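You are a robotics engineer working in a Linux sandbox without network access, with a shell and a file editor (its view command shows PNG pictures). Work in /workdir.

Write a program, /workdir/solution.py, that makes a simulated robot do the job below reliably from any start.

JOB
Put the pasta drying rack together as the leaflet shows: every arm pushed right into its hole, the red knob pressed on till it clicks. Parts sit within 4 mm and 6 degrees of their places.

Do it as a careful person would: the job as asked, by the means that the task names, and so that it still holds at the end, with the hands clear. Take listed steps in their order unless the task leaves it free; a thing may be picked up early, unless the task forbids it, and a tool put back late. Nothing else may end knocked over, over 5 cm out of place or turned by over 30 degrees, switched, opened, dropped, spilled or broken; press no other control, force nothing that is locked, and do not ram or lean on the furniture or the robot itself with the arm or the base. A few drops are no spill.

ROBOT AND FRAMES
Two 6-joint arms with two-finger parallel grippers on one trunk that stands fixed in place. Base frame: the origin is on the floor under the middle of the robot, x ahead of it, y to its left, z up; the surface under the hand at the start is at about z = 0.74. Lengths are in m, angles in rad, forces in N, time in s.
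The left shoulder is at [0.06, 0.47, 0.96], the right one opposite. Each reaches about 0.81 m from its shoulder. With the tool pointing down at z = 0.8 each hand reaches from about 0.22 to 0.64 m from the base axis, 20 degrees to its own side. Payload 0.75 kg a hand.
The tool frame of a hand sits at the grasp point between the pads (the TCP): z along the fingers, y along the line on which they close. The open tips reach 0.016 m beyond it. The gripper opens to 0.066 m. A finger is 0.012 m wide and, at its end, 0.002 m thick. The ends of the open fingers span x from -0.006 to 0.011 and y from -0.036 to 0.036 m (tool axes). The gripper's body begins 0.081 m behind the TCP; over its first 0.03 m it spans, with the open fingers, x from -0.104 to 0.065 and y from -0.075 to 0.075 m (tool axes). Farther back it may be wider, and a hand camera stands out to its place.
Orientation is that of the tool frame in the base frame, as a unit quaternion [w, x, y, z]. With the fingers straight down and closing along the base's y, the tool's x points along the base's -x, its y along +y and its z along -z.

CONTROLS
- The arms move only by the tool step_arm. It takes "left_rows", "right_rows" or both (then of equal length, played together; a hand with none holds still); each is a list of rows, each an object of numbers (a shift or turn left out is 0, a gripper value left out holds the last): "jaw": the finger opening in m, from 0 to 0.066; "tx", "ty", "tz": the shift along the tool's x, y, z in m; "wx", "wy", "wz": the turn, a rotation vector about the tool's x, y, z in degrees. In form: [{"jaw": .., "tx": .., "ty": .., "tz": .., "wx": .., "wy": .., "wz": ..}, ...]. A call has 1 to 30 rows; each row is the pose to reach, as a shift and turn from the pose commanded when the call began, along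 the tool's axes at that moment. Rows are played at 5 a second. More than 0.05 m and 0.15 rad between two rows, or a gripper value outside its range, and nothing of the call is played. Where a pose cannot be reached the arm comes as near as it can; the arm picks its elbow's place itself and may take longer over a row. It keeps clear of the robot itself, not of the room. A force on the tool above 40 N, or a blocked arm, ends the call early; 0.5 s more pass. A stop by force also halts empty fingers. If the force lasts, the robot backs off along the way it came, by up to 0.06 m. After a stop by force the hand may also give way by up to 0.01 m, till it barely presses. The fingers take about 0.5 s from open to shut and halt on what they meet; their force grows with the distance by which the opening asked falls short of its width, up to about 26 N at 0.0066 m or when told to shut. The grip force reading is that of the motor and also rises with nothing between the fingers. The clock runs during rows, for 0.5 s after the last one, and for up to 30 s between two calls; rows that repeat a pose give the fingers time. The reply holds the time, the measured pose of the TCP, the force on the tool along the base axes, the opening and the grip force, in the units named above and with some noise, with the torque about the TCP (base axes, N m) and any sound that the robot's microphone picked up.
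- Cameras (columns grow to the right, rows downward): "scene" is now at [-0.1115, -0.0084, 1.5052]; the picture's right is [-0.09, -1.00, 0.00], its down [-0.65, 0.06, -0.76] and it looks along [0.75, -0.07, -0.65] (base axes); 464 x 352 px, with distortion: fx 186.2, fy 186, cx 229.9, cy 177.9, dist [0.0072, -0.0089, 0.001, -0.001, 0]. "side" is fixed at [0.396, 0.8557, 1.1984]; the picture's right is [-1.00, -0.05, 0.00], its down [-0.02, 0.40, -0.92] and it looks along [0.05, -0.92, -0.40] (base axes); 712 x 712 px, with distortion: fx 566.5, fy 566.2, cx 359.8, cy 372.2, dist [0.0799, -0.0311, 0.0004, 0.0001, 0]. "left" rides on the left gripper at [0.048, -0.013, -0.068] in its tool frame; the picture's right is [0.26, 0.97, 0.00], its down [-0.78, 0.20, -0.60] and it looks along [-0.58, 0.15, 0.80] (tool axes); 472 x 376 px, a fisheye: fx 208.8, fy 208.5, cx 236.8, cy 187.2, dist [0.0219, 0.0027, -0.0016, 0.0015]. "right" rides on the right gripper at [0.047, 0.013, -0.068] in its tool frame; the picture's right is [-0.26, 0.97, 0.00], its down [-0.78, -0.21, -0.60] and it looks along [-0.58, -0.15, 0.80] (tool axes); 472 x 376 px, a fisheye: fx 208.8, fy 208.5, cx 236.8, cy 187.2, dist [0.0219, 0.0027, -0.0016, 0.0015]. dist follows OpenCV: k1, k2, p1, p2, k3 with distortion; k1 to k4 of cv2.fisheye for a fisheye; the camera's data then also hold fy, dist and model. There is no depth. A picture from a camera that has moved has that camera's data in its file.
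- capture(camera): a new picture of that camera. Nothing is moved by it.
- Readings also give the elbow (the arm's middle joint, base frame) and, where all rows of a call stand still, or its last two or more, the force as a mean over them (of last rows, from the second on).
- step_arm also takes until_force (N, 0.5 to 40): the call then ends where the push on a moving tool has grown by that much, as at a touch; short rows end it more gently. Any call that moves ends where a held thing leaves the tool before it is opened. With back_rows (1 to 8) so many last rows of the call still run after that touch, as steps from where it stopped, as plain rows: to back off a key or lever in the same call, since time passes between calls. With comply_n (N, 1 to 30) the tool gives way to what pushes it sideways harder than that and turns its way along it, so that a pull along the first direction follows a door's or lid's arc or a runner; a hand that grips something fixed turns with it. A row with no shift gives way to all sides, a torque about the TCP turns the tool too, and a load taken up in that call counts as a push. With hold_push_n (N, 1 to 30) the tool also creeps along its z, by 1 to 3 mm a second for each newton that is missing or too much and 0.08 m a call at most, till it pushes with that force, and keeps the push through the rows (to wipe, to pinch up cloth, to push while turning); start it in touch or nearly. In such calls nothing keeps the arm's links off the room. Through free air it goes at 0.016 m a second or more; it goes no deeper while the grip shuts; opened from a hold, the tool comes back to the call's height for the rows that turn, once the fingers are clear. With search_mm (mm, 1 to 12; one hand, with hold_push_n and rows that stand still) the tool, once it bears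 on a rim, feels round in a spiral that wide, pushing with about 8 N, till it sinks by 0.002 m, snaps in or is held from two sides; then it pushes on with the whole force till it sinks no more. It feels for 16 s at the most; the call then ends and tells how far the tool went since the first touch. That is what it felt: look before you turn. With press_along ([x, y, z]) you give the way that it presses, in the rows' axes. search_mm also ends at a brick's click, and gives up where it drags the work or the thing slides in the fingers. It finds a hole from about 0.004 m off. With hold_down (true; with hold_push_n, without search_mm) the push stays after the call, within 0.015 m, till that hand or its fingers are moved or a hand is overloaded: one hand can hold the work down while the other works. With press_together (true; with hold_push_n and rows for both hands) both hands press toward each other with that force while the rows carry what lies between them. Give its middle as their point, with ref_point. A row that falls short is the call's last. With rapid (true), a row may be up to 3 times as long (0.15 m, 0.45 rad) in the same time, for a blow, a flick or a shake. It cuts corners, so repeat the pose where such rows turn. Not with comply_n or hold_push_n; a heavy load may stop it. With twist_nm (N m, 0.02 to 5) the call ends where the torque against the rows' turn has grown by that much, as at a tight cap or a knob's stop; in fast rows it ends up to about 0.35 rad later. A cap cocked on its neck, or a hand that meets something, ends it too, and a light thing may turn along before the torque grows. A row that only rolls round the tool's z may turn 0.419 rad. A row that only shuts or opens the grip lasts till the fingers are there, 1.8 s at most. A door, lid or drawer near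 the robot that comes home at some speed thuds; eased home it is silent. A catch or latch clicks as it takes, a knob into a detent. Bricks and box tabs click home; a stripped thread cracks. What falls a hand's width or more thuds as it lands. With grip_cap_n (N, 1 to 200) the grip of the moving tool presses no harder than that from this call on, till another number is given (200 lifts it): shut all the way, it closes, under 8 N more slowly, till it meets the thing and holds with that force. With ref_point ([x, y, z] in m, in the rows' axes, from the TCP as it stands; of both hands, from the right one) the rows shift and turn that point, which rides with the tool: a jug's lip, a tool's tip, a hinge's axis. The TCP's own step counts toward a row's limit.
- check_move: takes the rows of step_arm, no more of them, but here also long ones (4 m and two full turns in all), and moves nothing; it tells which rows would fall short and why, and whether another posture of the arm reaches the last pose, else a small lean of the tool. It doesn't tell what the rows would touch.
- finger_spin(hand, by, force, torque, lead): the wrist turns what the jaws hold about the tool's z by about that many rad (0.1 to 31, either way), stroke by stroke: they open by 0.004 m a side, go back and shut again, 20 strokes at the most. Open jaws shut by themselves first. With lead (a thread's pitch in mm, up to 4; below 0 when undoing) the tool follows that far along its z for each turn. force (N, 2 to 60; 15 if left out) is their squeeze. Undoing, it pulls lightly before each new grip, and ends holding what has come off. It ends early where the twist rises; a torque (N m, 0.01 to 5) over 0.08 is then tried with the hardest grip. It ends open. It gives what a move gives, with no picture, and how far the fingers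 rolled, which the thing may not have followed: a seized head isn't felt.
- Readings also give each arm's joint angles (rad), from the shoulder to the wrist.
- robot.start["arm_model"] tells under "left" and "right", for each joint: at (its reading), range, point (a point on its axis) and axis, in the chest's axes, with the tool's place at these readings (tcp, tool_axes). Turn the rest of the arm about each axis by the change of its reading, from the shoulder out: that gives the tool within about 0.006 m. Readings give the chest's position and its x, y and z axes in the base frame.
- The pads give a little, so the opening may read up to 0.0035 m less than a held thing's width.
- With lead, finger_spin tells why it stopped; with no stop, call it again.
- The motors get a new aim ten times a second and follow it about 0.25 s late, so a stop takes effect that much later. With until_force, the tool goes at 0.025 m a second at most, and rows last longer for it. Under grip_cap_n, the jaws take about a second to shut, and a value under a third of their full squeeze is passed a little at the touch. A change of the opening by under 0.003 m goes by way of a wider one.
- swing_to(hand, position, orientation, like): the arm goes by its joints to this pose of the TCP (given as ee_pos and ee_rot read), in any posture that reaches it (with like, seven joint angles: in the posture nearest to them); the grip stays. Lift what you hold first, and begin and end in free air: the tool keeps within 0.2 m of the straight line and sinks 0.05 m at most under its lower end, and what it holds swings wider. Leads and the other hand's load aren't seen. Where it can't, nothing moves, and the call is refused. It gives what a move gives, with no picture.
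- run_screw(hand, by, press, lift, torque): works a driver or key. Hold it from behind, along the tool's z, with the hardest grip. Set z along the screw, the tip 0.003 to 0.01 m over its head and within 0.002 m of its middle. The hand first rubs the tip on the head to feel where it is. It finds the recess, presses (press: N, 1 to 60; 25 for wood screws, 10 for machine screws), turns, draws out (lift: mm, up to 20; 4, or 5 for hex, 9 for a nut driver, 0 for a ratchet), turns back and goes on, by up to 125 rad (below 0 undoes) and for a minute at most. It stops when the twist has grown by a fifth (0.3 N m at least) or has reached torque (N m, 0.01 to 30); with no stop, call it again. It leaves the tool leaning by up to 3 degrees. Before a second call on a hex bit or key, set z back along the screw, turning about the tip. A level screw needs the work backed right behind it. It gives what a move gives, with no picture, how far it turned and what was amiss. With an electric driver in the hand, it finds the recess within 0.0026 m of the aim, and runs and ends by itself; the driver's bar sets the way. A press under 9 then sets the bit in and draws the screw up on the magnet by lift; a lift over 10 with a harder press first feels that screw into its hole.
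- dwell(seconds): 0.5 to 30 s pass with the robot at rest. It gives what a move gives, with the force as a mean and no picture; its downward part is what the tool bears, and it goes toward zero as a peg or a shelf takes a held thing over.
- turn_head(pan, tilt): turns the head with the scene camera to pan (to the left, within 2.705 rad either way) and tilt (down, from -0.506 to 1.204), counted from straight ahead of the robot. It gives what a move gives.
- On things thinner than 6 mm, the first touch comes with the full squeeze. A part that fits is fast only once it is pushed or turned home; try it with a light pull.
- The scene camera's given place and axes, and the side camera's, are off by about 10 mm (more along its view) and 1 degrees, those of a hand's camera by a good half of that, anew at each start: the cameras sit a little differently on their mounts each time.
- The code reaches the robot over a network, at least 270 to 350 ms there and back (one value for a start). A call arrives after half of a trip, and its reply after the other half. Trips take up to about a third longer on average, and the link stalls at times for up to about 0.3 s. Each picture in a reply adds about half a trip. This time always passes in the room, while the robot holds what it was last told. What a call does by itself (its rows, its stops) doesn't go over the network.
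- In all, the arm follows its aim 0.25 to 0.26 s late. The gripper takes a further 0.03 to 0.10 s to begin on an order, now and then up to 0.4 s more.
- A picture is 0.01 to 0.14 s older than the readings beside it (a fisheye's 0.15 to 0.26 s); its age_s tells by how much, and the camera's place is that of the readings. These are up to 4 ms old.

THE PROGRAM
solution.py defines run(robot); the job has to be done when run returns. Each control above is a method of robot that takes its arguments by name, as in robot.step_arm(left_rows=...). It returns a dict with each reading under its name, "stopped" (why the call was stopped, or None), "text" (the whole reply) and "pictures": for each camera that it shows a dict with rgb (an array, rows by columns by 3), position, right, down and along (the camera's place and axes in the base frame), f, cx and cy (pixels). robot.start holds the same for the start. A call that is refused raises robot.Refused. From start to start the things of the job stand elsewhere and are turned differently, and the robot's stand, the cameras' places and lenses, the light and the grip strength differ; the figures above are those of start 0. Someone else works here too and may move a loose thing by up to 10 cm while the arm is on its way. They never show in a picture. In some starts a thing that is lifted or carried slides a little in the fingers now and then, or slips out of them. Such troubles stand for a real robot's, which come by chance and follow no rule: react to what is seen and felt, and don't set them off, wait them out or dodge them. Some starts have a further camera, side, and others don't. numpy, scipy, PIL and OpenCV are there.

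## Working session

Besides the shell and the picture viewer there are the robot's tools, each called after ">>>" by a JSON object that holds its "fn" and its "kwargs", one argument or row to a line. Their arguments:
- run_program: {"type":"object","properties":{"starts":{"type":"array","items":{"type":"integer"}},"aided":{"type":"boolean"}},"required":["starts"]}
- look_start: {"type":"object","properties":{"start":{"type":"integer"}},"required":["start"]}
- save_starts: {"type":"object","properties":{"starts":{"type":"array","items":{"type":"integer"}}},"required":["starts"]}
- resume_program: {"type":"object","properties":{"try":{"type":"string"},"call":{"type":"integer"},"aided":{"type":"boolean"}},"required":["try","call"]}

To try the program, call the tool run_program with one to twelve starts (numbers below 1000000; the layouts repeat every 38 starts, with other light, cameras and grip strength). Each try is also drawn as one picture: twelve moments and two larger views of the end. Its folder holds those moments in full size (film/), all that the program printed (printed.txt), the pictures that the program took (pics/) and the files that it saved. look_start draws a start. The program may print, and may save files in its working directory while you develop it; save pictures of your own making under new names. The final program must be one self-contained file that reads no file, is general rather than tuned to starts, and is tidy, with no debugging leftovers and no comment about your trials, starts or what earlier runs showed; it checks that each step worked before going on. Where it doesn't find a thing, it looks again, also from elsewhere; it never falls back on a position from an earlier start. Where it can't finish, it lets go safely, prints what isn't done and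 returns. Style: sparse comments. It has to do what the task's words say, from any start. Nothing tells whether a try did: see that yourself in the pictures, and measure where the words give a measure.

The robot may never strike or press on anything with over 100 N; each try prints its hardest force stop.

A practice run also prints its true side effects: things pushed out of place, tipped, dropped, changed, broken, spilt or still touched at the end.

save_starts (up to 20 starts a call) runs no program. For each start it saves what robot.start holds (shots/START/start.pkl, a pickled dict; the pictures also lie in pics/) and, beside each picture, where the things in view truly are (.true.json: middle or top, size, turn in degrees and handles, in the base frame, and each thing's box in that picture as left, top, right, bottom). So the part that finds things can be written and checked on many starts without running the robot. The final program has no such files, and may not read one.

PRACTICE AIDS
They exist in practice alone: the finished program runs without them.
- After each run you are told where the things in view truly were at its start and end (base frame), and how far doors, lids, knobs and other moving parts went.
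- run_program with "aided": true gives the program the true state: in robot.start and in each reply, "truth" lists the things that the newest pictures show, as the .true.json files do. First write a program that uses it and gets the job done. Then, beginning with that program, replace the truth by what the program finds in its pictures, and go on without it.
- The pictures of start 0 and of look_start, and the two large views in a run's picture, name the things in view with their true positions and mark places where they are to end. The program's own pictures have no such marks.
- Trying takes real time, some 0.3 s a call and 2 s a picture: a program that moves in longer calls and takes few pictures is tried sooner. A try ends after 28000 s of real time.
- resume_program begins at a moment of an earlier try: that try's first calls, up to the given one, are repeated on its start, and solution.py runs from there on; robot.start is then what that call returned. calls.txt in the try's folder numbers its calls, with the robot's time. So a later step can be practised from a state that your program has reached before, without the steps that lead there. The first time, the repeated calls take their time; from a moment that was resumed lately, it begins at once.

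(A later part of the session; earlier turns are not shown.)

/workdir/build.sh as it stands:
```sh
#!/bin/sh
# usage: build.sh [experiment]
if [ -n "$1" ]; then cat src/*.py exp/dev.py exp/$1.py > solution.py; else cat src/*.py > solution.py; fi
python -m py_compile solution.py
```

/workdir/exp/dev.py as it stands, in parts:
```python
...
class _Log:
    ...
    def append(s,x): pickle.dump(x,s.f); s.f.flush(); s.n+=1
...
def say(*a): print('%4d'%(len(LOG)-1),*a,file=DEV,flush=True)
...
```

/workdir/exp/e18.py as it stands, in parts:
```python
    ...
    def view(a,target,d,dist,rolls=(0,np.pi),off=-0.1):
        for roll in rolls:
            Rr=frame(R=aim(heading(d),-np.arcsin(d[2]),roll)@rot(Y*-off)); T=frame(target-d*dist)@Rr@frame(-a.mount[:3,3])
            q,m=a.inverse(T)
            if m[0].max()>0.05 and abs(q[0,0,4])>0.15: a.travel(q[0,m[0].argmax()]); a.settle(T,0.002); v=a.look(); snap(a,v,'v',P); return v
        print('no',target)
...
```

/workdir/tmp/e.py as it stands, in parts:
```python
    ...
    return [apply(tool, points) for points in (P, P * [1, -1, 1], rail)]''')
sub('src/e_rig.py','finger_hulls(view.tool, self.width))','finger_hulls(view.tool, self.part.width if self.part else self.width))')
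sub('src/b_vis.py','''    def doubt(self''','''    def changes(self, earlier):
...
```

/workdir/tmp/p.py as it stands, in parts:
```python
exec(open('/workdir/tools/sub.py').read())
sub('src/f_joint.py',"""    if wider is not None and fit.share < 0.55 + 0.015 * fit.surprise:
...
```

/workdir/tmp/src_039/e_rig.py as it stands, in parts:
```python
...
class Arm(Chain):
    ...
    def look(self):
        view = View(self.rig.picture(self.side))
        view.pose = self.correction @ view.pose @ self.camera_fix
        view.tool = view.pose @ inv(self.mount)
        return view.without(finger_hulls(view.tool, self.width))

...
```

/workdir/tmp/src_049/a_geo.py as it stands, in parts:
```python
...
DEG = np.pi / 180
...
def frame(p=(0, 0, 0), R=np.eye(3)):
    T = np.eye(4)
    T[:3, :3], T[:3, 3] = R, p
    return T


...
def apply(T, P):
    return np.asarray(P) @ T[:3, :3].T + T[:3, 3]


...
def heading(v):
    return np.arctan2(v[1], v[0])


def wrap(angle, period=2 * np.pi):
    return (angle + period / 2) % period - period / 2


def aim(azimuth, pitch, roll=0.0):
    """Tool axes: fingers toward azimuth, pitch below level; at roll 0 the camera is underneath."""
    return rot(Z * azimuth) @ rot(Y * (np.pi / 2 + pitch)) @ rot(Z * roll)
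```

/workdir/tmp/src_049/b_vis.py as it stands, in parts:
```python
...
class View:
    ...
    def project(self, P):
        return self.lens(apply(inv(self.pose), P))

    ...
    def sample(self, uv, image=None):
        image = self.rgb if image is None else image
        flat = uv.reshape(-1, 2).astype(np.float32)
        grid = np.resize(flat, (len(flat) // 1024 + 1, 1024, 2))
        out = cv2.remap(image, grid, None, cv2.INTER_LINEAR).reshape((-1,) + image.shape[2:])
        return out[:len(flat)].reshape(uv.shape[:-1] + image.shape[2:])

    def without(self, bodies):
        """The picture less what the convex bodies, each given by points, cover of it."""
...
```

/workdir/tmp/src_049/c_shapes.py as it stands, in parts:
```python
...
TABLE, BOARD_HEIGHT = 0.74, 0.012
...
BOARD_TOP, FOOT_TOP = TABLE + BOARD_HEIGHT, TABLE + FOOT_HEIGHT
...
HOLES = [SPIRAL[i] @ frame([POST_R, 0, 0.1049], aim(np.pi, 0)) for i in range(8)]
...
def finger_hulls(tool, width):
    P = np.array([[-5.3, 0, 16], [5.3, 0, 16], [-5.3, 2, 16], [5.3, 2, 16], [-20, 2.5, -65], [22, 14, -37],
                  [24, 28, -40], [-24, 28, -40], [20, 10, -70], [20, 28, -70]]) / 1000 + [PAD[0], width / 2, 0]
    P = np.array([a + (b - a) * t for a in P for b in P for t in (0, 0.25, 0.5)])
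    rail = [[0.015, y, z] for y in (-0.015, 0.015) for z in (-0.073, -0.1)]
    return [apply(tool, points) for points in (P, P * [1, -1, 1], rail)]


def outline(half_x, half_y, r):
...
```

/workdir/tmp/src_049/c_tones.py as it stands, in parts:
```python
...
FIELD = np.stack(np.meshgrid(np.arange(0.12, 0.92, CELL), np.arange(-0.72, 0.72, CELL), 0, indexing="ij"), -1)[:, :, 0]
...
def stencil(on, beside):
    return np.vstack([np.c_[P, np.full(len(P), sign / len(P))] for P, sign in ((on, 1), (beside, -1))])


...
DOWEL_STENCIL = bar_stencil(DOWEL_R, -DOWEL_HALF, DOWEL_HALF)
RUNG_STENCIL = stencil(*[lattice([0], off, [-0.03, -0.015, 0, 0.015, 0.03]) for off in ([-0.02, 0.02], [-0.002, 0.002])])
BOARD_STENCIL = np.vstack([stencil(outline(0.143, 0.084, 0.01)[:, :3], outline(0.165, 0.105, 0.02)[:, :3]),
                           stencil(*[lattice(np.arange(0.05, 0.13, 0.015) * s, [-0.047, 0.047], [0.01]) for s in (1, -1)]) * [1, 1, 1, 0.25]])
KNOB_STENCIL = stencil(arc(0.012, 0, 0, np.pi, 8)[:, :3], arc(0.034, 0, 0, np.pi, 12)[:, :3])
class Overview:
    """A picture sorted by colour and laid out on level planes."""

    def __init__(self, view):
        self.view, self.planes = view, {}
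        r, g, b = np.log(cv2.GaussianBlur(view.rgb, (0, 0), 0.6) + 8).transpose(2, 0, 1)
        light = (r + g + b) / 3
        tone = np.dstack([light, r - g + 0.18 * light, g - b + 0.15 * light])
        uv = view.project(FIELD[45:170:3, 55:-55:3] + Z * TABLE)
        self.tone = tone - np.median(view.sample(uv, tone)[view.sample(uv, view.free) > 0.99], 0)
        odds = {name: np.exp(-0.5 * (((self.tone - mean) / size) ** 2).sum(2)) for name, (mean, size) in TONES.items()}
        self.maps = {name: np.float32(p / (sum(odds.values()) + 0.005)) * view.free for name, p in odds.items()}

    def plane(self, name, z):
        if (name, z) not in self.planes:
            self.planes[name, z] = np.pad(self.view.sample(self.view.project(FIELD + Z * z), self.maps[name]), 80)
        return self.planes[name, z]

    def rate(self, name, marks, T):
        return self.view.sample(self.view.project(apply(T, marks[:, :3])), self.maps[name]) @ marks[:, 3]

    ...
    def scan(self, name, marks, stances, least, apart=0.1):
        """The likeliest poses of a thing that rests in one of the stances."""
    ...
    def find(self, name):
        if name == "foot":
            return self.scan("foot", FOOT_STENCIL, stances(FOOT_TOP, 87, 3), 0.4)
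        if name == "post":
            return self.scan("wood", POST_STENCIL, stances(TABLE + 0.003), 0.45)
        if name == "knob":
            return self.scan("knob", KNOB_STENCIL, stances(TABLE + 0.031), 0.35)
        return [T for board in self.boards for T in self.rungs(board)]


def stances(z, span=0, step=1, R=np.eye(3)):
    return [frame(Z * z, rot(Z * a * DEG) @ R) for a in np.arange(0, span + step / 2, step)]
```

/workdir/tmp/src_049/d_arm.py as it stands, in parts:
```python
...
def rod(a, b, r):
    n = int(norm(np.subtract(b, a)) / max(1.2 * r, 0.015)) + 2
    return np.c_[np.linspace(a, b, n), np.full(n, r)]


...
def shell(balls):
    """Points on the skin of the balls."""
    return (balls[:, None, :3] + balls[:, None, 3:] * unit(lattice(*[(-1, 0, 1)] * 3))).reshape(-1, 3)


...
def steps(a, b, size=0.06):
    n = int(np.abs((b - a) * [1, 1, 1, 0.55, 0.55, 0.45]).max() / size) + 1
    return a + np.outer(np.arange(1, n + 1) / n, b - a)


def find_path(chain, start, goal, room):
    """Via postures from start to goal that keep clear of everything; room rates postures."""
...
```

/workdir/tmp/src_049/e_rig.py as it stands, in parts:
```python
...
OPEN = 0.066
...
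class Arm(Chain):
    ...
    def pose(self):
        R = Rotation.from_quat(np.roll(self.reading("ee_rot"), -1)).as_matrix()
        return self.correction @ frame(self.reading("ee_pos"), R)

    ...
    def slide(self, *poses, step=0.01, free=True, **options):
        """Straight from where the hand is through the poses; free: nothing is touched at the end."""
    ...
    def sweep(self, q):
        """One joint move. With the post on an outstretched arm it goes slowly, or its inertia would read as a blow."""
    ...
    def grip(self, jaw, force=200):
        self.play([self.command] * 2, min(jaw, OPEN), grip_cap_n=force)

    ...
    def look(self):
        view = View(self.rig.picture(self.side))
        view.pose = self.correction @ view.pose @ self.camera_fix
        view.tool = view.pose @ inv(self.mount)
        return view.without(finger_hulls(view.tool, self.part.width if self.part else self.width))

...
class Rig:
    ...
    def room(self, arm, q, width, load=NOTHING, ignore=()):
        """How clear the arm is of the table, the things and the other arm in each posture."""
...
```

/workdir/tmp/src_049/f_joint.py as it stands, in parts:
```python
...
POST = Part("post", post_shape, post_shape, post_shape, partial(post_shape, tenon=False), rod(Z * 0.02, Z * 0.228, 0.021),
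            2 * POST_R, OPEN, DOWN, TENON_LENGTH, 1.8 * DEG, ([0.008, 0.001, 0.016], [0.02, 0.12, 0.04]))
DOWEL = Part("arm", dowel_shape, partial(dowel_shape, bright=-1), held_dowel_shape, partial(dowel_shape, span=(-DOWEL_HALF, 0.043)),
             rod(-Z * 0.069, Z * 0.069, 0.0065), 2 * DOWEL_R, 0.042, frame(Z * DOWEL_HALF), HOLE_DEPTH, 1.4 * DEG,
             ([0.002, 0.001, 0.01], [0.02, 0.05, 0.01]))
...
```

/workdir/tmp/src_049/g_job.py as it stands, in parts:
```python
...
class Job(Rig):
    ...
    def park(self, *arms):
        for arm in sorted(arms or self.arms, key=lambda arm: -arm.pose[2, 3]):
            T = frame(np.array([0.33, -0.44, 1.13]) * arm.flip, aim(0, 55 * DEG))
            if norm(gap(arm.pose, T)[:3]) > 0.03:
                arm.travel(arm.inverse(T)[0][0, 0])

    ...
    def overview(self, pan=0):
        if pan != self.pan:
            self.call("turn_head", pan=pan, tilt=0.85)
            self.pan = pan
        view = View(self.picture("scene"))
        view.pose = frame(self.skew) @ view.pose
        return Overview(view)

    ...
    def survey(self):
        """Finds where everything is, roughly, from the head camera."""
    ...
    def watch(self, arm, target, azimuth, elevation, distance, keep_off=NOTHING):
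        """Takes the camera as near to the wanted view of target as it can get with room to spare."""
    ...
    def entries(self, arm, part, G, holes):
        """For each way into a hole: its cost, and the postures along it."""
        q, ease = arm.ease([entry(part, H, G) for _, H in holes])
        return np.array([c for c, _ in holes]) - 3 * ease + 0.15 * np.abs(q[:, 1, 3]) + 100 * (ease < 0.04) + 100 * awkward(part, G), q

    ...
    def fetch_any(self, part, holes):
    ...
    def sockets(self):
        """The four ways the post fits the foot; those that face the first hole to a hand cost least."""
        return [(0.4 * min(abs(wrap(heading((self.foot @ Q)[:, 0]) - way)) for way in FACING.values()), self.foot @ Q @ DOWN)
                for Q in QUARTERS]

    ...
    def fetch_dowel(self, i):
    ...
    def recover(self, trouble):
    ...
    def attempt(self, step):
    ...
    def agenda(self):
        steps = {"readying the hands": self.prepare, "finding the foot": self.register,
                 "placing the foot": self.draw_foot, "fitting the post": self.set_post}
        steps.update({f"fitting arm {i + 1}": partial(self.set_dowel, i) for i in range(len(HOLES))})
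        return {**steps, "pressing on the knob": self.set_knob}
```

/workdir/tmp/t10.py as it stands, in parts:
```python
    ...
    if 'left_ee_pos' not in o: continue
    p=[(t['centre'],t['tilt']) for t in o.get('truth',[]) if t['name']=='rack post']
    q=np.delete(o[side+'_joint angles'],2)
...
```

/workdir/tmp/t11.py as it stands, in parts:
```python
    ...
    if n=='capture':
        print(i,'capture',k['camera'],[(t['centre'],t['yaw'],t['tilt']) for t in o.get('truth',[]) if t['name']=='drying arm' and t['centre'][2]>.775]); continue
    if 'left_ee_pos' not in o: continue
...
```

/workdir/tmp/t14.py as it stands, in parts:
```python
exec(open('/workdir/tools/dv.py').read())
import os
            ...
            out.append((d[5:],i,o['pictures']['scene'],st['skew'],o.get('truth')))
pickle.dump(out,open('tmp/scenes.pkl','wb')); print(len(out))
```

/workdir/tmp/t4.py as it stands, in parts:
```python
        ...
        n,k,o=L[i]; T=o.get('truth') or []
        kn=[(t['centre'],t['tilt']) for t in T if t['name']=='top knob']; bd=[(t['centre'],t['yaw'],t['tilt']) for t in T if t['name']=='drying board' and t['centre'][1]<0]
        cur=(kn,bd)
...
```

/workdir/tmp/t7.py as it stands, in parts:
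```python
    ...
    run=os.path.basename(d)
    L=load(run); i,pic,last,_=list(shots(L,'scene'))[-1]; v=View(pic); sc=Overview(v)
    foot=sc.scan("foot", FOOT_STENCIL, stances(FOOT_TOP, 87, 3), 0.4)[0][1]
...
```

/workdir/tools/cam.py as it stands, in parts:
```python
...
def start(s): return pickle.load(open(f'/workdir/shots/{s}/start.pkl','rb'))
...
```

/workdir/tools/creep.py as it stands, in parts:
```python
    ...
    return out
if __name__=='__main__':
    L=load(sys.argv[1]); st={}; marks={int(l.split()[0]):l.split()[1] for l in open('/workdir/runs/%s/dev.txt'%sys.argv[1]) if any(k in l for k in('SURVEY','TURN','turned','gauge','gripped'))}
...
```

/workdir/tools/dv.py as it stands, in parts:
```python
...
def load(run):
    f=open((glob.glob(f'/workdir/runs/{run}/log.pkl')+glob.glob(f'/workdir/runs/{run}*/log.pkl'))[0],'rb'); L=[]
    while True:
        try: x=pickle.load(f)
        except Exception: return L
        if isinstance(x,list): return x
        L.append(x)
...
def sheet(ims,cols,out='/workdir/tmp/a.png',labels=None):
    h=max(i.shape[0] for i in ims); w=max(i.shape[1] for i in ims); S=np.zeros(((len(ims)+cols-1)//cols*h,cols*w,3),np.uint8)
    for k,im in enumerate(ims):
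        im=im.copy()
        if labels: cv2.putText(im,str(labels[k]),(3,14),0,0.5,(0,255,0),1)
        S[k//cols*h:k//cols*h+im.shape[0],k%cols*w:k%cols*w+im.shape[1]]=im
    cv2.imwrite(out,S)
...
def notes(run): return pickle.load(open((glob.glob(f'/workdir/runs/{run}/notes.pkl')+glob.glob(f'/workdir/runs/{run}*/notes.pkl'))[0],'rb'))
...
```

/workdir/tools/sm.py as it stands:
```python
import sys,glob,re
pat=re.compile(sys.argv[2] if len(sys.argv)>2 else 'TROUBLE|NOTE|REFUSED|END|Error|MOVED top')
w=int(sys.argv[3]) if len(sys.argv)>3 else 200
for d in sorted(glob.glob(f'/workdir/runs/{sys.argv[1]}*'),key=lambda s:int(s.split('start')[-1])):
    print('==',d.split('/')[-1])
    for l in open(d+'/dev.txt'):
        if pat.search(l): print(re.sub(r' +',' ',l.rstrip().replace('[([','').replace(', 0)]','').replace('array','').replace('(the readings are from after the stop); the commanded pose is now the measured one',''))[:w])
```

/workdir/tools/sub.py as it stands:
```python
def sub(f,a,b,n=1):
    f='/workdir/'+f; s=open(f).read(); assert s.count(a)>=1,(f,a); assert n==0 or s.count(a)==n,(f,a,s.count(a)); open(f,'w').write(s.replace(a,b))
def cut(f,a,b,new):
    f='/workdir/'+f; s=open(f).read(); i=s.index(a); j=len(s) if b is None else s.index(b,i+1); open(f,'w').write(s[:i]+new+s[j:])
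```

View /workdir/tmp/a.png

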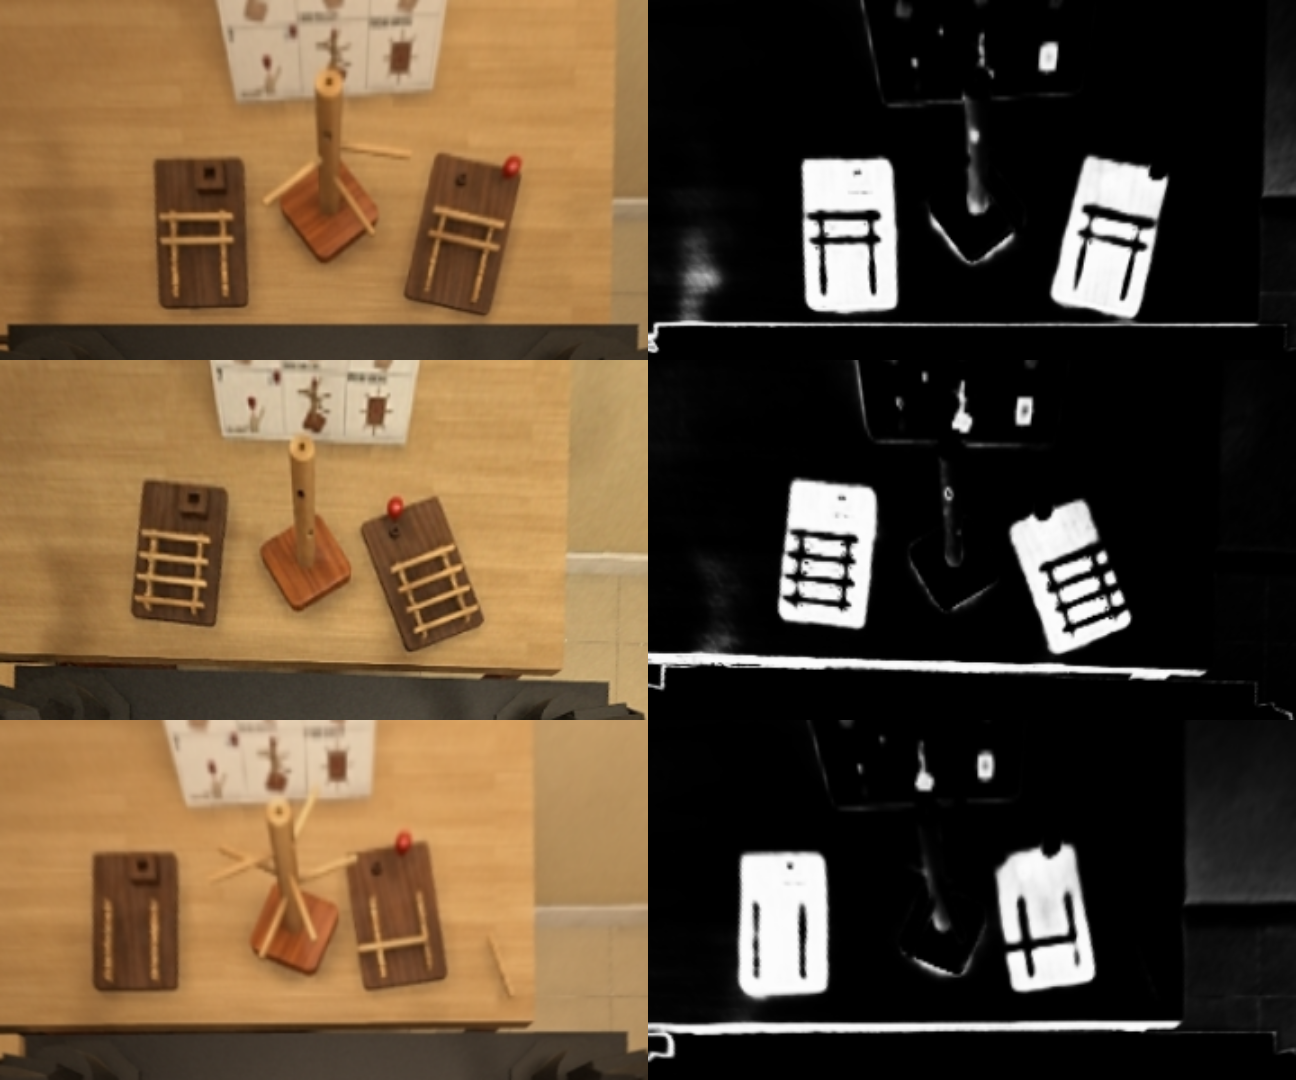

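```bash
cd /workdir
python - <<'E'
exec(open('/workdir/tools/sub.py').read())
f='/workdir/src/c_tones.py'
sub(f,'''BOARD_STENCIL = np.vstack([stencil(outline(0.143, 0.084, 0.01)[:, :3], outline(0.165, 0.105, 0.02)[:, :3]),
''','''BOARD_STENCIL = np.vstack([stencil(*[np.vstack([outline(0.155 + d, 0.095 + d, 0.02)[::2, :3] for d in rings])
                                     for rings in ((-0.018, -0.007), (0.012, 0.025))]),
''')
sub(f,'''        self.maps = {name: np.float32(p / (sum(odds.values()) + 0.005)) * view.free for name, p in odds.items()}
''','''        self.maps = {name: np.float32(p / (sum(odds.values()) + 0.005)) * view.free for name, p in odds.items()}
        disc = cv2.getStructuringElement(cv2.MORPH_ELLIPSE, (15, 15) if view.fisheye else (7, 7))
        thin = cv2.morphologyEx(light, cv2.MORPH_CLOSE, disc) - cv2.morphologyEx(light, cv2.MORPH_OPEN, disc)
        rails = [apply(T, [[-0.135, y, 0.008], [0.035, y, 0.008]]) for T in self.boards for y in (-0.052, -0.042, 0.042, 0.052)]
        self.maps["thin"] = thin ** 2 / (thin ** 2 + 0.1 ** 2) * view.without(rails + known).free
''')
sub(f,"def __init__(self, view):\n        self.view, self.planes","def __init__(self, view, known):\n        self.view, self.planes")
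sub(f,'''        return [T for board in self.boards''','''        if name == "stray":
            return self.scan("thin", DOWEL_STENCIL, stances(TABLE + 0.008, 176, 4, aim(0, 0)), 0.25, 0.06)
        return [T for board in self.boards''')
E
cat > tmp/t15.py <<'E'
exec(open('/workdir/tools/dv.py').read())
S=pickle.load(open('tmp/scenes.pkl','rb'))
def ov(s):
    v=View(s[2]); v.pose=frame(s[3])@v.pose; known=[]
    for t in s[4]:
        c=np.array(t['centre'])
        if t['name']=='drying arm' and c[2]>.8: d=aim(t['yaw']*DEG,0)[:,2]*.08; known.append(np.array([c-d,c+d]))
        if t['name']=='rack post': known.append(shell(rod(c-Z*.1,c+Z*.11,.02)))
    return Overview(v,known)
if __name__=='__main__':
  tops=[]
  for s in S[::int(sys.argv[1])]:
    o=ov(s); tb=[t for t in s[4] if t['name']=='drying board']; td=np.array([t['centre'] for t in s[4] if t['name']=='drying arm' and .76<t['centre'][2]<.78]).reshape(-1,3)
    R=o.find('arm'); fp=sum(1 for T in R if not len(td) or norm(td-T[:3,3],axis=1).min()>.03); fn=sum(1 for p in td if not R or min(norm(T[:3,3]-p) for T in R)>.03)
    e=[min([abs(wrap(heading(B[:,0])-(t['yaw']+90)*DEG,np.pi))/DEG for B in o.boards if norm(B[:2,3]-t['centre'][:2])<.03]+[99]) for t in tb]
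    if fp or fn or max(e+[0])>8: print(s[0],s[1],'fp',fp,'fn',fn,np.round(e),len(td),[(B[:2,3].round(3).tolist(),round(heading(B[:,0])/DEG)) for B in o.boards])
    st=[(T[:2,3].round(2).tolist(),round(heading(T[:,2])/DEG),round(float(o.rate('thin',DOWEL_STENCIL,T)),2)) for T in o.find('stray') ]
    if len(td)==0 and st or '132' in s[0]: print('   ',s[0],s[1],st)
E
python tmp/t15.py 3 | cut -c1-220 | tail -40
```

```text
Traceback (most recent call last):
  File "<stdin>", line 3, in <module>
  File "<string>", line 2, in sub
FileNotFoundError: [Errno 2] No such file or directory: '/workdir//workdir/src/c_tones.py'
Traceback (most recent call last):
  File "/workdir/tmp/t15.py", line 13, in <module>
    o=ov(s); tb=[t for t in s[4] if t['name']=='drying board']; td=np.array([t['centre'] for t in s[4] if t['name']=='drying arm' and .76<t['centre'][2]<.78]).reshape(-1,3)
  File "/workdir/tmp/t15.py", line 9, in ov
    return Overview(v,known)
TypeError: Overview.__init__() takes 2 positional arguments but 3 were given
```

```bash
cd /workdir && cat tools/sub.py; python - <<'E'
exec(open('/workdir/tools/sub.py').read())
f='src/c_tones.py'
sub(f,'''BOARD_STENCIL = np.vstack([stencil(outline(0.143, 0.084, 0.01)[:, :3], outline(0.165, 0.105, 0.02)[:, :3]),
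''','''BOARD_STENCIL = np.vstack([stencil(*[np.vstack([outline(0.155 + d, 0.095 + d, 0.02)[::2, :3] for d in rings])
                                     for rings in ((-0.018, -0.007), (0.012, 0.025))]),
''')
sub(f,'''        self.maps = {name: np.float32(p / (sum(odds.values()) + 0.005)) * view.free for name, p in odds.items()}
''','''        self.maps = {name: np.float32(p / (sum(odds.values()) + 0.005)) * view.free for name, p in odds.items()}
        disc = cv2.getStructuringElement(cv2.MORPH_ELLIPSE, (15, 15) if view.fisheye else (7, 7))
        thin = cv2.morphologyEx(light, cv2.MORPH_CLOSE, disc) - cv2.morphologyEx(light, cv2.MORPH_OPEN, disc)
        rails = [apply(T, [[-0.135, y, 0.008], [0.035, y, 0.008]]) for T in self.boards for y in (-0.052, -0.042, 0.042, 0.052)]
        self.maps["thin"] = thin ** 2 / (thin ** 2 + 0.1 ** 2) * view.without(rails + known).free
''')
sub(f,"def __init__(self, view):\n        self.view, self.planes","def __init__(self, view, known):\n        self.view, self.planes")
sub(f,'''        return [T for board in self.boards''','''        if name == "stray":
            return self.scan("thin", DOWEL_STENCIL, stances(TABLE + 0.008, 176, 4, aim(0, 0)), 0.25, 0.06)
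        return [T for board in self.boards''')
E
python tmp/t15.py 3 | cut -c1-220 | tail -40
```

```text
def sub(f,a,b,n=1):
    f='/workdir/'+f; s=open(f).read(); assert s.count(a)>=1,(f,a); assert n==0 or s.count(a)==n,(f,a,s.count(a)); open(f,'w').write(s.replace(a,b))
def cut(f,a,b,new):
    f='/workdir/'+f; s=open(f).read(); i=s.index(a); j=len(s) if b is None else s.index(b,i+1); open(f,'w').write(s[:i]+new+s[j:])
    046_start81 774 [([0.43, -0.46], 8, 0.72), ([0.39, 0.02], 64, 0.68), ([0.22, -0.01], 92, 0.72), ([0.22, -0.09], 96, 0.69)]
    046_start86 846 [([0.4, 0.35], 0, 0.76), ([0.34, 0.35], 0, 0.72), ([0.26, 0.28], 88, 0.59), ([0.38, 0.03], 60, 0.59)]
    047_start100 640 [([0.41, -0.46], 0, 0.8), ([0.42, 0.29], 176, 0.74), ([0.35, -0.46], 0, 0.67), ([0.29, 0.2], 84, 0.63)]
    047_start103 739 [([0.23, 0.36], 88, 0.81), ([0.23, 0.42], 88, 0.76), ([0.24, -0.06], 92, 0.66), ([0.41, -0.39], 172, 0.66)]
    047_start103 790 [([0.23, 0.37], 88, 0.81), ([0.23, 0.43], 88, 0.75), ([0.24, -0.06], 92, 0.66), ([0.41, -0.39], 172, 0.66)]
    047_start104 661 [([0.5, 0.07], 148, 0.69), ([0.26, 0.26], 92, 0.63), ([0.28, -0.33], 88, 0.63), ([0.38, 0.02], 56, 0.58)]
    047_start108 667 [([0.42, 0.42], 0, 0.7), ([0.4, -0.36], 0, 0.66), ([0.35, 0.42], 0, 0.66), ([0.26, -0.3], 92, 0.66)]
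    047_start108 727 [([0.4, 0.42], 0, 0.72), ([0.39, -0.36], 0, 0.64), ([0.34, 0.42], 0, 0.63), ([0.26, -0.3], 92, 0.65)]
    047_start108 736 [([0.4, 0.42], 0, 0.67), ([0.39, -0.36], 0, 0.65), ([0.34, 0.42], 0, 0.62), ([0.26, -0.26], 88, 0.65)]
    047_start109 734 [([0.43, -0.44], 0, 0.77), ([0.4, 0.01], 64, 0.71), ([0.22, -0.01], 92, 0.71), ([0.22, 0.34], 92, 0.65)]
    047_start110 676 [([0.48, 0.37], 0, 0.81), ([0.29, -0.38], 92, 0.7), ([0.51, -0.22], 160, 0.67), ([0.28, -0.32], 92, 0.71)]
    047_start113 758 [([0.3, 0.21], 92, 0.73), ([0.34, -0.34], 92, 0.74), ([0.51, 0.08], 156, 0.74), ([0.3, 0.1], 92, 0.68)]
    049_start127 689 [([0.38, 0.43], 172, 0.72), ([0.41, -0.34], 0, 0.65), ([0.45, 0.42], 172, 0.7), ([0.21, 0.46], 92, 0.63)]
    049_start128 707 [([0.51, 0.07], 148, 0.71), ([0.4, 0.04], 60, 0.67), ([0.23, 0.51], 88, 0.66), ([0.23, 0.45], 88, 0.64)]
    049_start130 725 [([0.47, 0.41], 172, 0.8), ([0.41, 0.42], 172, 0.72), ([0.3, -0.26], 88, 0.69), ([0.22, 0.4], 92, 0.67)]
    049_start131 688 [([0.36, 0.43], 8, 0.72), ([0.38, -0.3], 0, 0.64), ([0.3, 0.42], 8, 0.62), ([0.39, 0.06], 48, 0.62)]
    049_start132 168 [([0.4, 0.5], 0, 0.74), ([0.46, 0.51], 0, 0.77), ([0.23, 0.09], 88, 0.75), ([0.23, 0.15], 92, 0.71)]
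    049_start132 249 [([0.4, 0.51], 0, 0.78), ([0.46, 0.51], 0, 0.77), ([0.23, 0.09], 88, 0.76), ([0.23, 0.03], 92, 0.72)]
    049_start132 308 [([0.4, 0.51], 0, 0.77), ([0.47, 0.51], 0, 0.76), ([0.23, 0.09], 88, 0.76), ([0.23, 0.03], 92, 0.7)]
    049_start132 526 [([0.4, 0.51], 0, 0.78), ([0.46, 0.51], 0, 0.77), ([0.46, -0.25], 8, 0.8), ([0.23, 0.09], 88, 0.77)]
    049_start132 730 [([0.4, 0.5], 0, 0.78), ([0.46, 0.51], 0, 0.79), ([0.23, 0.09], 88, 0.76), ([0.23, 0.03], 92, 0.72)]
    049_start132 837 [([0.4, 0.5], 0, 0.79), ([0.46, 0.51], 0, 0.78), ([0.46, -0.25], 8, 0.77), ([0.23, 0.06], 92, 0.73)]
    049_start132 951 [([0.4, 0.5], 0, 0.76), ([0.46, 0.51], 0, 0.79), ([0.23, 0.06], 92, 0.74), ([0.23, 0.16], 92, 0.7)]
    049_start134 676 [([0.22, -0.0], 92, 0.68), ([0.22, 0.33], 92, 0.66), ([0.39, 0.0], 64, 0.59), ([0.22, 0.4], 92, 0.65)]
    049_start137 730 [([0.22, 0.33], 92, 0.75), ([0.22, 0.39], 92, 0.73), ([0.46, -0.46], 4, 0.71), ([0.4, 0.02], 60, 0.62)]
```

```bash
cd /workdir && python - <<'E'
exec(open('/workdir/tools/sub.py').read())
f='src/c_tones.py'
cut(f,'        disc = cv2.getStr','\n    def plane','')
sub(f,"def __init__(self, view, known):","def __init__(self, view):")
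cut(f,'        if name == "stray"','        return [T for board','')
sub('src/e_rig.py',"finger_hulls(view.tool, self.part.width if self.part else self.width)","finger_hulls(view.tool, self.width)")
s=open('tmp/t15.py').read().replace('Overview(v,known)','Overview(v)'); s=s[:s.index("    st=[")]; open('tmp/t15.py','w').write(s)
E
python tmp/t15.py 1 | grep -v start132 | cut -c1-200
cat > exp/drop.py <<'E'
# drops dowels (and at last the post) on the way to the hole, and takes pictures
import zlib
def main(r):
    j=Job(r); rng=np.random.default_rng(zlib.crc32(r.start['pictures']['scene']['rgb'].tobytes()))
    def drop(arm,goal):
        route=find_path(arm,arm.q,goal,lambda q:j.room(arm,q,arm.width,arm.load))
        path=[q for a,b in zip(route,route[1:]) for q in steps(a,b,0.1)]; n=int(rng.integers(len(path)))
        for q in path[:n+1][::-1][::4][::-1]: arm.sweep(q)
        say('DROP at',arm.pose[:3,3]); arm.part=None; arm.grip(min(arm.width+0.012,OPEN)); arm.slide(arm.pose@frame(-Z*.04)); j.park(); j.overview()
        say('  NOW',[(t['name'][-4:],t['centre'],t['yaw'],t['tilt']) for t in r.truth if t['name'] in('drying arm','rack post') and not .768<t['centre'][2]<.772])
    def views():
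        for arm, x in itertools.product(j.arms, (0.4, 0.6)):
            target = np.array([x, -0.2, TABLE]) * arm.flip
            with suppress(Trouble):
                j.watch(arm, target, heading(target - arm.shoulder), 60 * DEG, 0.38); v=arm.look(); NOTES.append(dict(call=v.call,tag='wide',cam=v.pose,free=np.packbits(v.free>.5),share=0,uv=np.zeros((0,2)))); j.park()
    for s in list(j.agenda().values())[:3]: j.attempt(s)
    if POSTDROP:
        j.survey(); arm=j.fetch_any(POST,j.sockets()); c,q=j.entries(arm,POST,inv(arm.held),j.sockets()); drop(arm,q[c.argmin(),0]); views(); return
    j.attempt(j.set_post)
    for k in range(5):
        try:
            j.survey(); arm=j.fetch_dowel(0); c,q=j.entries(arm,DOWEL,inv(arm.held),[(0,j.rack@HOLES[0])]); drop(arm,q[0,0])
        except Trouble as t: j.recover(t)
    views(); j.attempt(j.stand_clear)
POSTDROP=0
E
sed 's/POSTDROP=0/POSTDROP=1/' exp/drop.py > exp/droppost.py; ./build.sh drop
```

```text
(no output)
```

>>> {"fn": "run_program", "kwargs": {
  "starts": [140,141,142,143,144,145],
  "aided": true
}}

```text
start 140: the program ran to its end; ended at 439 s after 291 calls; force stops 0; side effects: none; picture: runs/050_start140/film.png
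truly, at the start (base frame, m): rack foot middle [0.479, 0.072, 0.753], turned -61.0 degrees; rack post middle [0.306, 0.171, 0.862], turned 121.0 degrees; drying arm middle [0.338, 0.326, 0.77], turned -93.0 degrees; drying arm middle [0.325, -0.238, 0.77], turned -92.0 degrees; drying arm middle [0.386, 0.323, 0.77], turned -93.0 degrees; drying arm middle [0.373, -0.24, 0.77], turned -92.0 degrees; drying arm middle [0.434, 0.321, 0.77], turned -93.0 degrees; drying arm middle [0.421, -0.242, 0.77], turned -92.0 degrees; drying arm middle [0.482, 0.319, 0.77], turned -93.0 degrees; drying arm middle [0.469, -0.244, 0.77], turned -92.0 degrees; top knob middle [0.621, -0.19, 0.761], turned 121.0 degrees; drying board middle [0.449, -0.243, 0.754], turned -92.0 degrees; drying board middle [0.464, 0.32, 0.756], turned -93.0 degrees
truly, at the end (base frame, m): rack foot middle [0.457, -0.013, 0.753], turned 82.0 degrees; rack post middle [0.457, -0.013, 0.867], turned -98.0 degrees; drying arm middle [0.392, 0.185, 0.746], turned 23.0 degrees; drying arm middle [0.389, -0.144, 0.771], turned 94.0 degrees; drying arm middle [0.4, 0.126, 0.746], turned 62.0 degrees; drying arm middle [0.373, -0.24, 0.77], turned -92.0 degrees; drying arm middle [0.432, 0.223, 0.757], turned -5.0 degrees; drying arm middle [0.421, -0.242, 0.77], turned -92.0 degrees; drying arm middle [0.429, 0.211, 0.756], turned -6.0 degrees; drying arm middle [0.469, -0.244, 0.77], turned -92.0 degrees; top knob middle [0.621, -0.19, 0.761], turned 121.0 degrees; drying board middle [0.464, 0.32, 0.756], turned -93.0 degrees; drying board middle [0.449, -0.243, 0.754], turned -92.0 degrees

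start 141: the program ran to its end; ended at 292 s after 203 calls; force stops 0; side effects: none; picture: runs/050_start141/film.png
truly, at the start (base frame, m): rack foot middle [0.479, 0.056, 0.753], turned -96.0 degrees; rack post middle [0.661, 0.163, 0.862], turned 86.0 degrees; drying arm middle [0.312, 0.261, 0.77], turned -82.0 degrees; drying arm middle [0.327, -0.294, 0.77], turned -97.0 degrees; drying arm middle [0.36, 0.267, 0.77], turned -82.0 degrees; drying arm middle [0.374, -0.3, 0.77], turned -97.0 degrees; drying arm middle [0.407, 0.273, 0.77], turned -82.0 degrees; drying arm middle [0.422, -0.306, 0.77], turned -97.0 degrees; drying arm middle [0.455, 0.28, 0.77], turned -82.0 degrees; drying arm middle [0.469, -0.312, 0.77], turned -97.0 degrees; top knob middle [0.595, -0.385, 0.773], turned 179.0 degrees; drying board middle [0.437, 0.277, 0.756], turned -82.0 degrees; drying board middle [0.449, -0.31, 0.754], turned -97.0 degrees
truly, at the end (base frame, m): rack foot middle [0.46, 0.009, 0.753], turned -97.0 degrees; rack post middle [0.46, 0.009, 0.867], turned 83.0 degrees; drying arm middle [0.455, 0.126, 0.746], turned 18.0 degrees; drying arm middle [0.327, -0.294, 0.77], turned -97.0 degrees; drying arm middle [0.485, 0.14, 0.766], turned 82.0 degrees; drying arm middle [0.374, -0.3, 0.77], turned -97.0 degrees; drying arm middle [0.443, 0.206, 0.766], turned -60.0 degrees; drying arm middle [0.422, -0.306, 0.77], turned -97.0 degrees; drying arm middle [0.455, 0.161, 0.763], turned 35.0 degrees; drying arm middle [0.469, -0.312, 0.77], turned -97.0 degrees; top knob middle [0.595, -0.385, 0.773], turned 179.0 degrees; drying board middle [0.449, -0.31, 0.754], turned -97.0 degrees; drying board middle [0.437, 0.277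, 0.756], turned -82.0 degrees

start 142: the program ran to its end; ended at 340 s after 233 calls; force stops 0; side effects: none; picture: runs/050_start142/film.png
truly, at the start (base frame, m): rack foot middle [0.53, -0.039, 0.753], turned 92.0 degrees; rack post middle [0.456, 0.124, 0.862], turned -46.0 degrees; drying arm middle [0.28, 0.271, 0.77], turned -89.0 degrees; drying arm middle [0.301, -0.32, 0.77], turned -90.0 degrees; drying arm middle [0.328, 0.272, 0.77], turned -89.0 degrees; drying arm middle [0.349, -0.32, 0.77], turned -90.0 degrees; drying arm middle [0.376, 0.272, 0.77], turned -89.0 degrees; drying arm middle [0.397, -0.32, 0.77], turned -90.0 degrees; drying arm middle [0.424, 0.273, 0.77], turned -89.0 degrees; drying arm middle [0.445, -0.32, 0.77], turned -90.0 degrees; top knob middle [0.555, -0.375, 0.773], turned 158.0 degrees; drying board middle [0.407, 0.273, 0.756], turned -89.0 degrees; drying board middle [0.425, -0.32, 0.754], turned -90.0 degrees
truly, at the end (base frame, m): rack foot middle [0.478, -0.028, 0.753], turned 91.0 degrees; rack post middle [0.478, -0.029, 0.867], turned -89.0 degrees; drying arm middle [0.28, 0.271, 0.77], turned -89.0 degrees; drying arm middle [0.405, -0.163, 0.746], turned 168.0 degrees; drying arm middle [0.328, 0.272, 0.77], turned -89.0 degrees; drying arm middle [0.365, -0.305, 0.767], turned -99.0 degrees; drying arm middle [0.376, 0.272, 0.77], turned -89.0 degrees; drying arm middle [0.461, -0.197, 0.758], turned 129.0 degrees; drying arm middle [0.424, 0.273, 0.77], turned -89.0 degrees; drying arm middle [0.493, -0.171, 0.746], turned 128.0 degrees; top knob middle [0.547, -0.388, 0.773], turned 158.0 degrees; drying board middle [0.417, -0.333, 0.754], turned -91.0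 degrees; drying board middle [0.407, 0.273, 0.756], turned -89.0 degrees

start 143: the program ran to its end; ended at 327 s after 227 calls; force stops 0; side effects: none; picture: runs/050_start143/film.png
truly, at the start (base frame, m): rack foot middle [0.399, -0.036, 0.753], turned 67.0 degrees; rack post middle [0.273, 0.133, 0.862], turned -137.0 degrees; drying arm middle [0.308, 0.274, 0.77], turned -89.0 degrees; drying arm middle [0.301, -0.32, 0.77], turned -90.0 degrees; drying arm middle [0.356, 0.275, 0.77], turned -89.0 degrees; drying arm middle [0.349, -0.32, 0.77], turned -90.0 degrees; drying arm middle [0.404, 0.276, 0.77], turned -89.0 degrees; drying arm middle [0.397, -0.32, 0.77], turned -90.0 degrees; drying arm middle [0.452, 0.277, 0.77], turned -89.0 degrees; drying arm middle [0.445, -0.32, 0.77], turned -90.0 degrees; top knob middle [0.554, -0.26, 0.773], turned -56.0 degrees; drying board middle [0.434, 0.277, 0.756], turned -89.0 degrees; drying board middle [0.425, -0.32, 0.754], turned -90.0 degrees
truly, at the end (base frame, m): rack foot middle [0.448, -0.004, 0.753], turned 65.0 degrees; rack post middle [0.448, -0.004, 0.867], turned -115.0 degrees; drying arm middle [0.308, 0.274, 0.77], turned -89.0 degrees; drying arm middle [0.381, -0.12, 0.746], turned 115.0 degrees; drying arm middle [0.356, 0.275, 0.77], turned -89.0 degrees; drying arm middle [0.452, -0.141, 0.746], turned 124.0 degrees; drying arm middle [0.404, 0.276, 0.77], turned -89.0 degrees; drying arm middle [0.389, -0.125, 0.761], turned 65.0 degrees; drying arm middle [0.452, 0.277, 0.77], turned -89.0 degrees; drying arm middle [0.496, -0.212, 0.746], turned 176.0 degrees; top knob middle [0.557, -0.259, 0.773], turned -56.0 degrees; drying board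 middle [0.428, -0.32, 0.754], turned -90.0 degrees; drying board middle [0.434, 0.277, 0.756], turned -89.0 degrees

start 144: the program ran to its end; ended at 339 s after 235 calls; force stops 1, the hardest at 42 N; side effects: none; picture: runs/050_start144/film.png
truly, at the start (base frame, m): rack foot middle [0.433, 0.023, 0.753], turned -39.0 degrees; rack post middle [0.514, 0.197, 0.862], turned 94.0 degrees; drying arm middle [0.349, 0.33, 0.77], turned -90.0 degrees; drying arm middle [0.375, -0.248, 0.77], turned -97.0 degrees; drying arm middle [0.397, 0.33, 0.77], turned -90.0 degrees; drying arm middle [0.423, -0.253, 0.77], turned -97.0 degrees; drying arm middle [0.445, 0.33, 0.77], turned -90.0 degrees; drying arm middle [0.471, -0.259, 0.77], turned -97.0 degrees; drying arm middle [0.493, 0.33, 0.77], turned -90.0 degrees; drying arm middle [0.518, -0.264, 0.77], turned -97.0 degrees; top knob middle [0.623, -0.289, 0.773], turned 30.0 degrees; drying board middle [0.475, 0.33, 0.756], turned -90.0 degrees; drying board middle [0.499, -0.262, 0.754], turned -97.0 degrees
truly, at the end (base frame, m): rack foot middle [0.462, 0.0, 0.753], turned -80.0 degrees; rack post middle [0.462, 0.0, 0.867], turned 100.0 degrees; drying arm middle [0.361, 0.296, 0.768], turned -70.0 degrees; drying arm middle [0.375, -0.248, 0.77], turned -97.0 degrees; drying arm middle [0.417, 0.267, 0.768], turned -68.0 degrees; drying arm middle [0.423, -0.253, 0.77], turned -97.0 degrees; drying arm middle [0.415, 0.186, 0.752], turned 0.0 degrees; drying arm middle [0.471, -0.259, 0.77], turned -97.0 degrees; drying arm middle [0.473, 0.18, 0.746], turned 36.0 degrees; drying arm middle [0.518, -0.264, 0.77], turned -97.0 degrees; top knob middle [0.623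, -0.289, 0.773], turned 30.0 degrees; drying board middle [0.472, 0.332, 0.756], turned -90.0 degrees

start 145: the program ran to its end; ended at 348 s after 233 calls; force stops 0; side effects: none; picture: runs/050_start145/film.png
truly, at the start (base frame, m): rack foot middle [0.359, 0.084, 0.753], turned 66.0 degrees; rack post middle [0.541, 0.228, 0.862], turned 101.0 degrees; drying arm middle [0.297, 0.365, 0.77], turned -86.0 degrees; drying arm middle [0.277, -0.209, 0.77], turned -93.0 degrees; drying arm middle [0.345, 0.368, 0.77], turned -86.0 degrees; drying arm middle [0.325, -0.212, 0.77], turned -93.0 degrees; drying arm middle [0.392, 0.371, 0.77], turned -86.0 degrees; drying arm middle [0.373, -0.215, 0.77], turned -93.0 degrees; drying arm middle [0.44, 0.374, 0.77], turned -86.0 degrees; drying arm middle [0.421, -0.217, 0.77], turned -93.0 degrees; top knob middle [0.545, -0.197, 0.773], turned -114.0 degrees; drying board middle [0.401, -0.216, 0.754], turned -93.0 degrees; drying board middle [0.422, 0.373, 0.756], turned -86.0 degrees
truly, at the end (base frame, m): rack foot middle [0.452, 0.02, 0.753], turned 103.0 degrees; rack post middle [0.452, 0.02, 0.867], turned 102.0 degrees; drying arm middle [0.152, 0.06, 0.052], turned 103.0 degrees; drying arm middle [0.277, -0.209, 0.77], turned -93.0 degrees; drying arm middle [0.438, 0.167, 0.759], turned 105.0 degrees; drying arm middle [0.325, -0.212, 0.77], turned -93.0 degrees; drying arm middle [0.327, 0.265, 0.758], turned -51.0 degrees; drying arm middle [0.373, -0.215, 0.77], turned -93.0 degrees; drying arm middle [0.393, 0.163, 0.746], turned 83.0 degrees; drying arm middle [0.421, -0.217, 0.77], turned -93.0 degrees; top knob middle [0.545, -0.197, 0.773], turned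 -114.0 degrees; drying board middle [0.403, 0.387, 0.756], turned -85.0 degrees; drying board middle [0.401, -0.216, 0.754], turned -93.0 degrees
```

```bash
cd /workdir && cat > tmp/t17.py <<'E'
exec(open('/workdir/tools/dv.py').read())
out=[]
for d in sorted(glob.glob('runs/'+sys.argv[1]+'_*')):
    L=load(d[5:]); S=pickle.load(open(d+'/states.pkl','rb')); st=pickle.loads(list(S.values())[-1])[2]
    for l in open(d+'/dev.txt'):
        if ' NOW ' in l: i=int(l.split()[0]); o=L[i][2]; out.append((d[5:],i,o['pictures']['scene'],st['skew'],o['truth'])); tr=o['truth']
    for n in notes(d[5:]):
        if n['tag']=='wide': out.append((d[5:],n['call'],list(L[n['call']][2]['pictures'].values())[0],n,tr))
pickle.dump(out,open('tmp/drops%s.pkl'%sys.argv[1],'wb'))
ims=[];lab=[]
for r in sorted({s[0] for s in out}):
    s=[s for s in out if s[0]==r and not isinstance(s[3],dict)][-1]; v=View(s[2]); v.pose=frame(s[3])@v.pose
    ims.append(cv2.resize(v.sample(v.project(FIELD[20:150,60:-60]+Z*BOARD_TOP))[::-1,::-1,::-1].astype(np.uint8),None,fx=2,fy=2)); lab.append(r[-3:])
sheet(ims,3,labels=lab)
E
python tmp/t17.py 050; python tools/sm.py 050 'TROUBLE|NOTE(?!.*snap)' 150 | head -40
```

```text
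== 050_start140
== 050_start141
 188 TROUBLE Unseen("the arm wasn't seen where it should be") [('fetch_dowel', 1701), ('fetch', 1478), ('g', 1889), ('recognise', 1413), ('locate', 19
== 050_start142
 173 NOTE step_arm ['heard: thud']
== 050_start143
 161 NOTE step_arm ['heard: thud']
 186 NOTE step_arm ['heard: thud']
== 050_start144
 218 NOTE step_arm ['stopped in row 3 (left hand): the force on the tool passed its limit at 42 N ']
 219 TROUBLE Trouble('the left arm was stopped: stopped in row 3 (left hand): the force on the tool passed its limit at 42 N ') [('fetch_dowel', 1701)
== 050_start145
 177 NOTE step_arm ['heard: thud']
```

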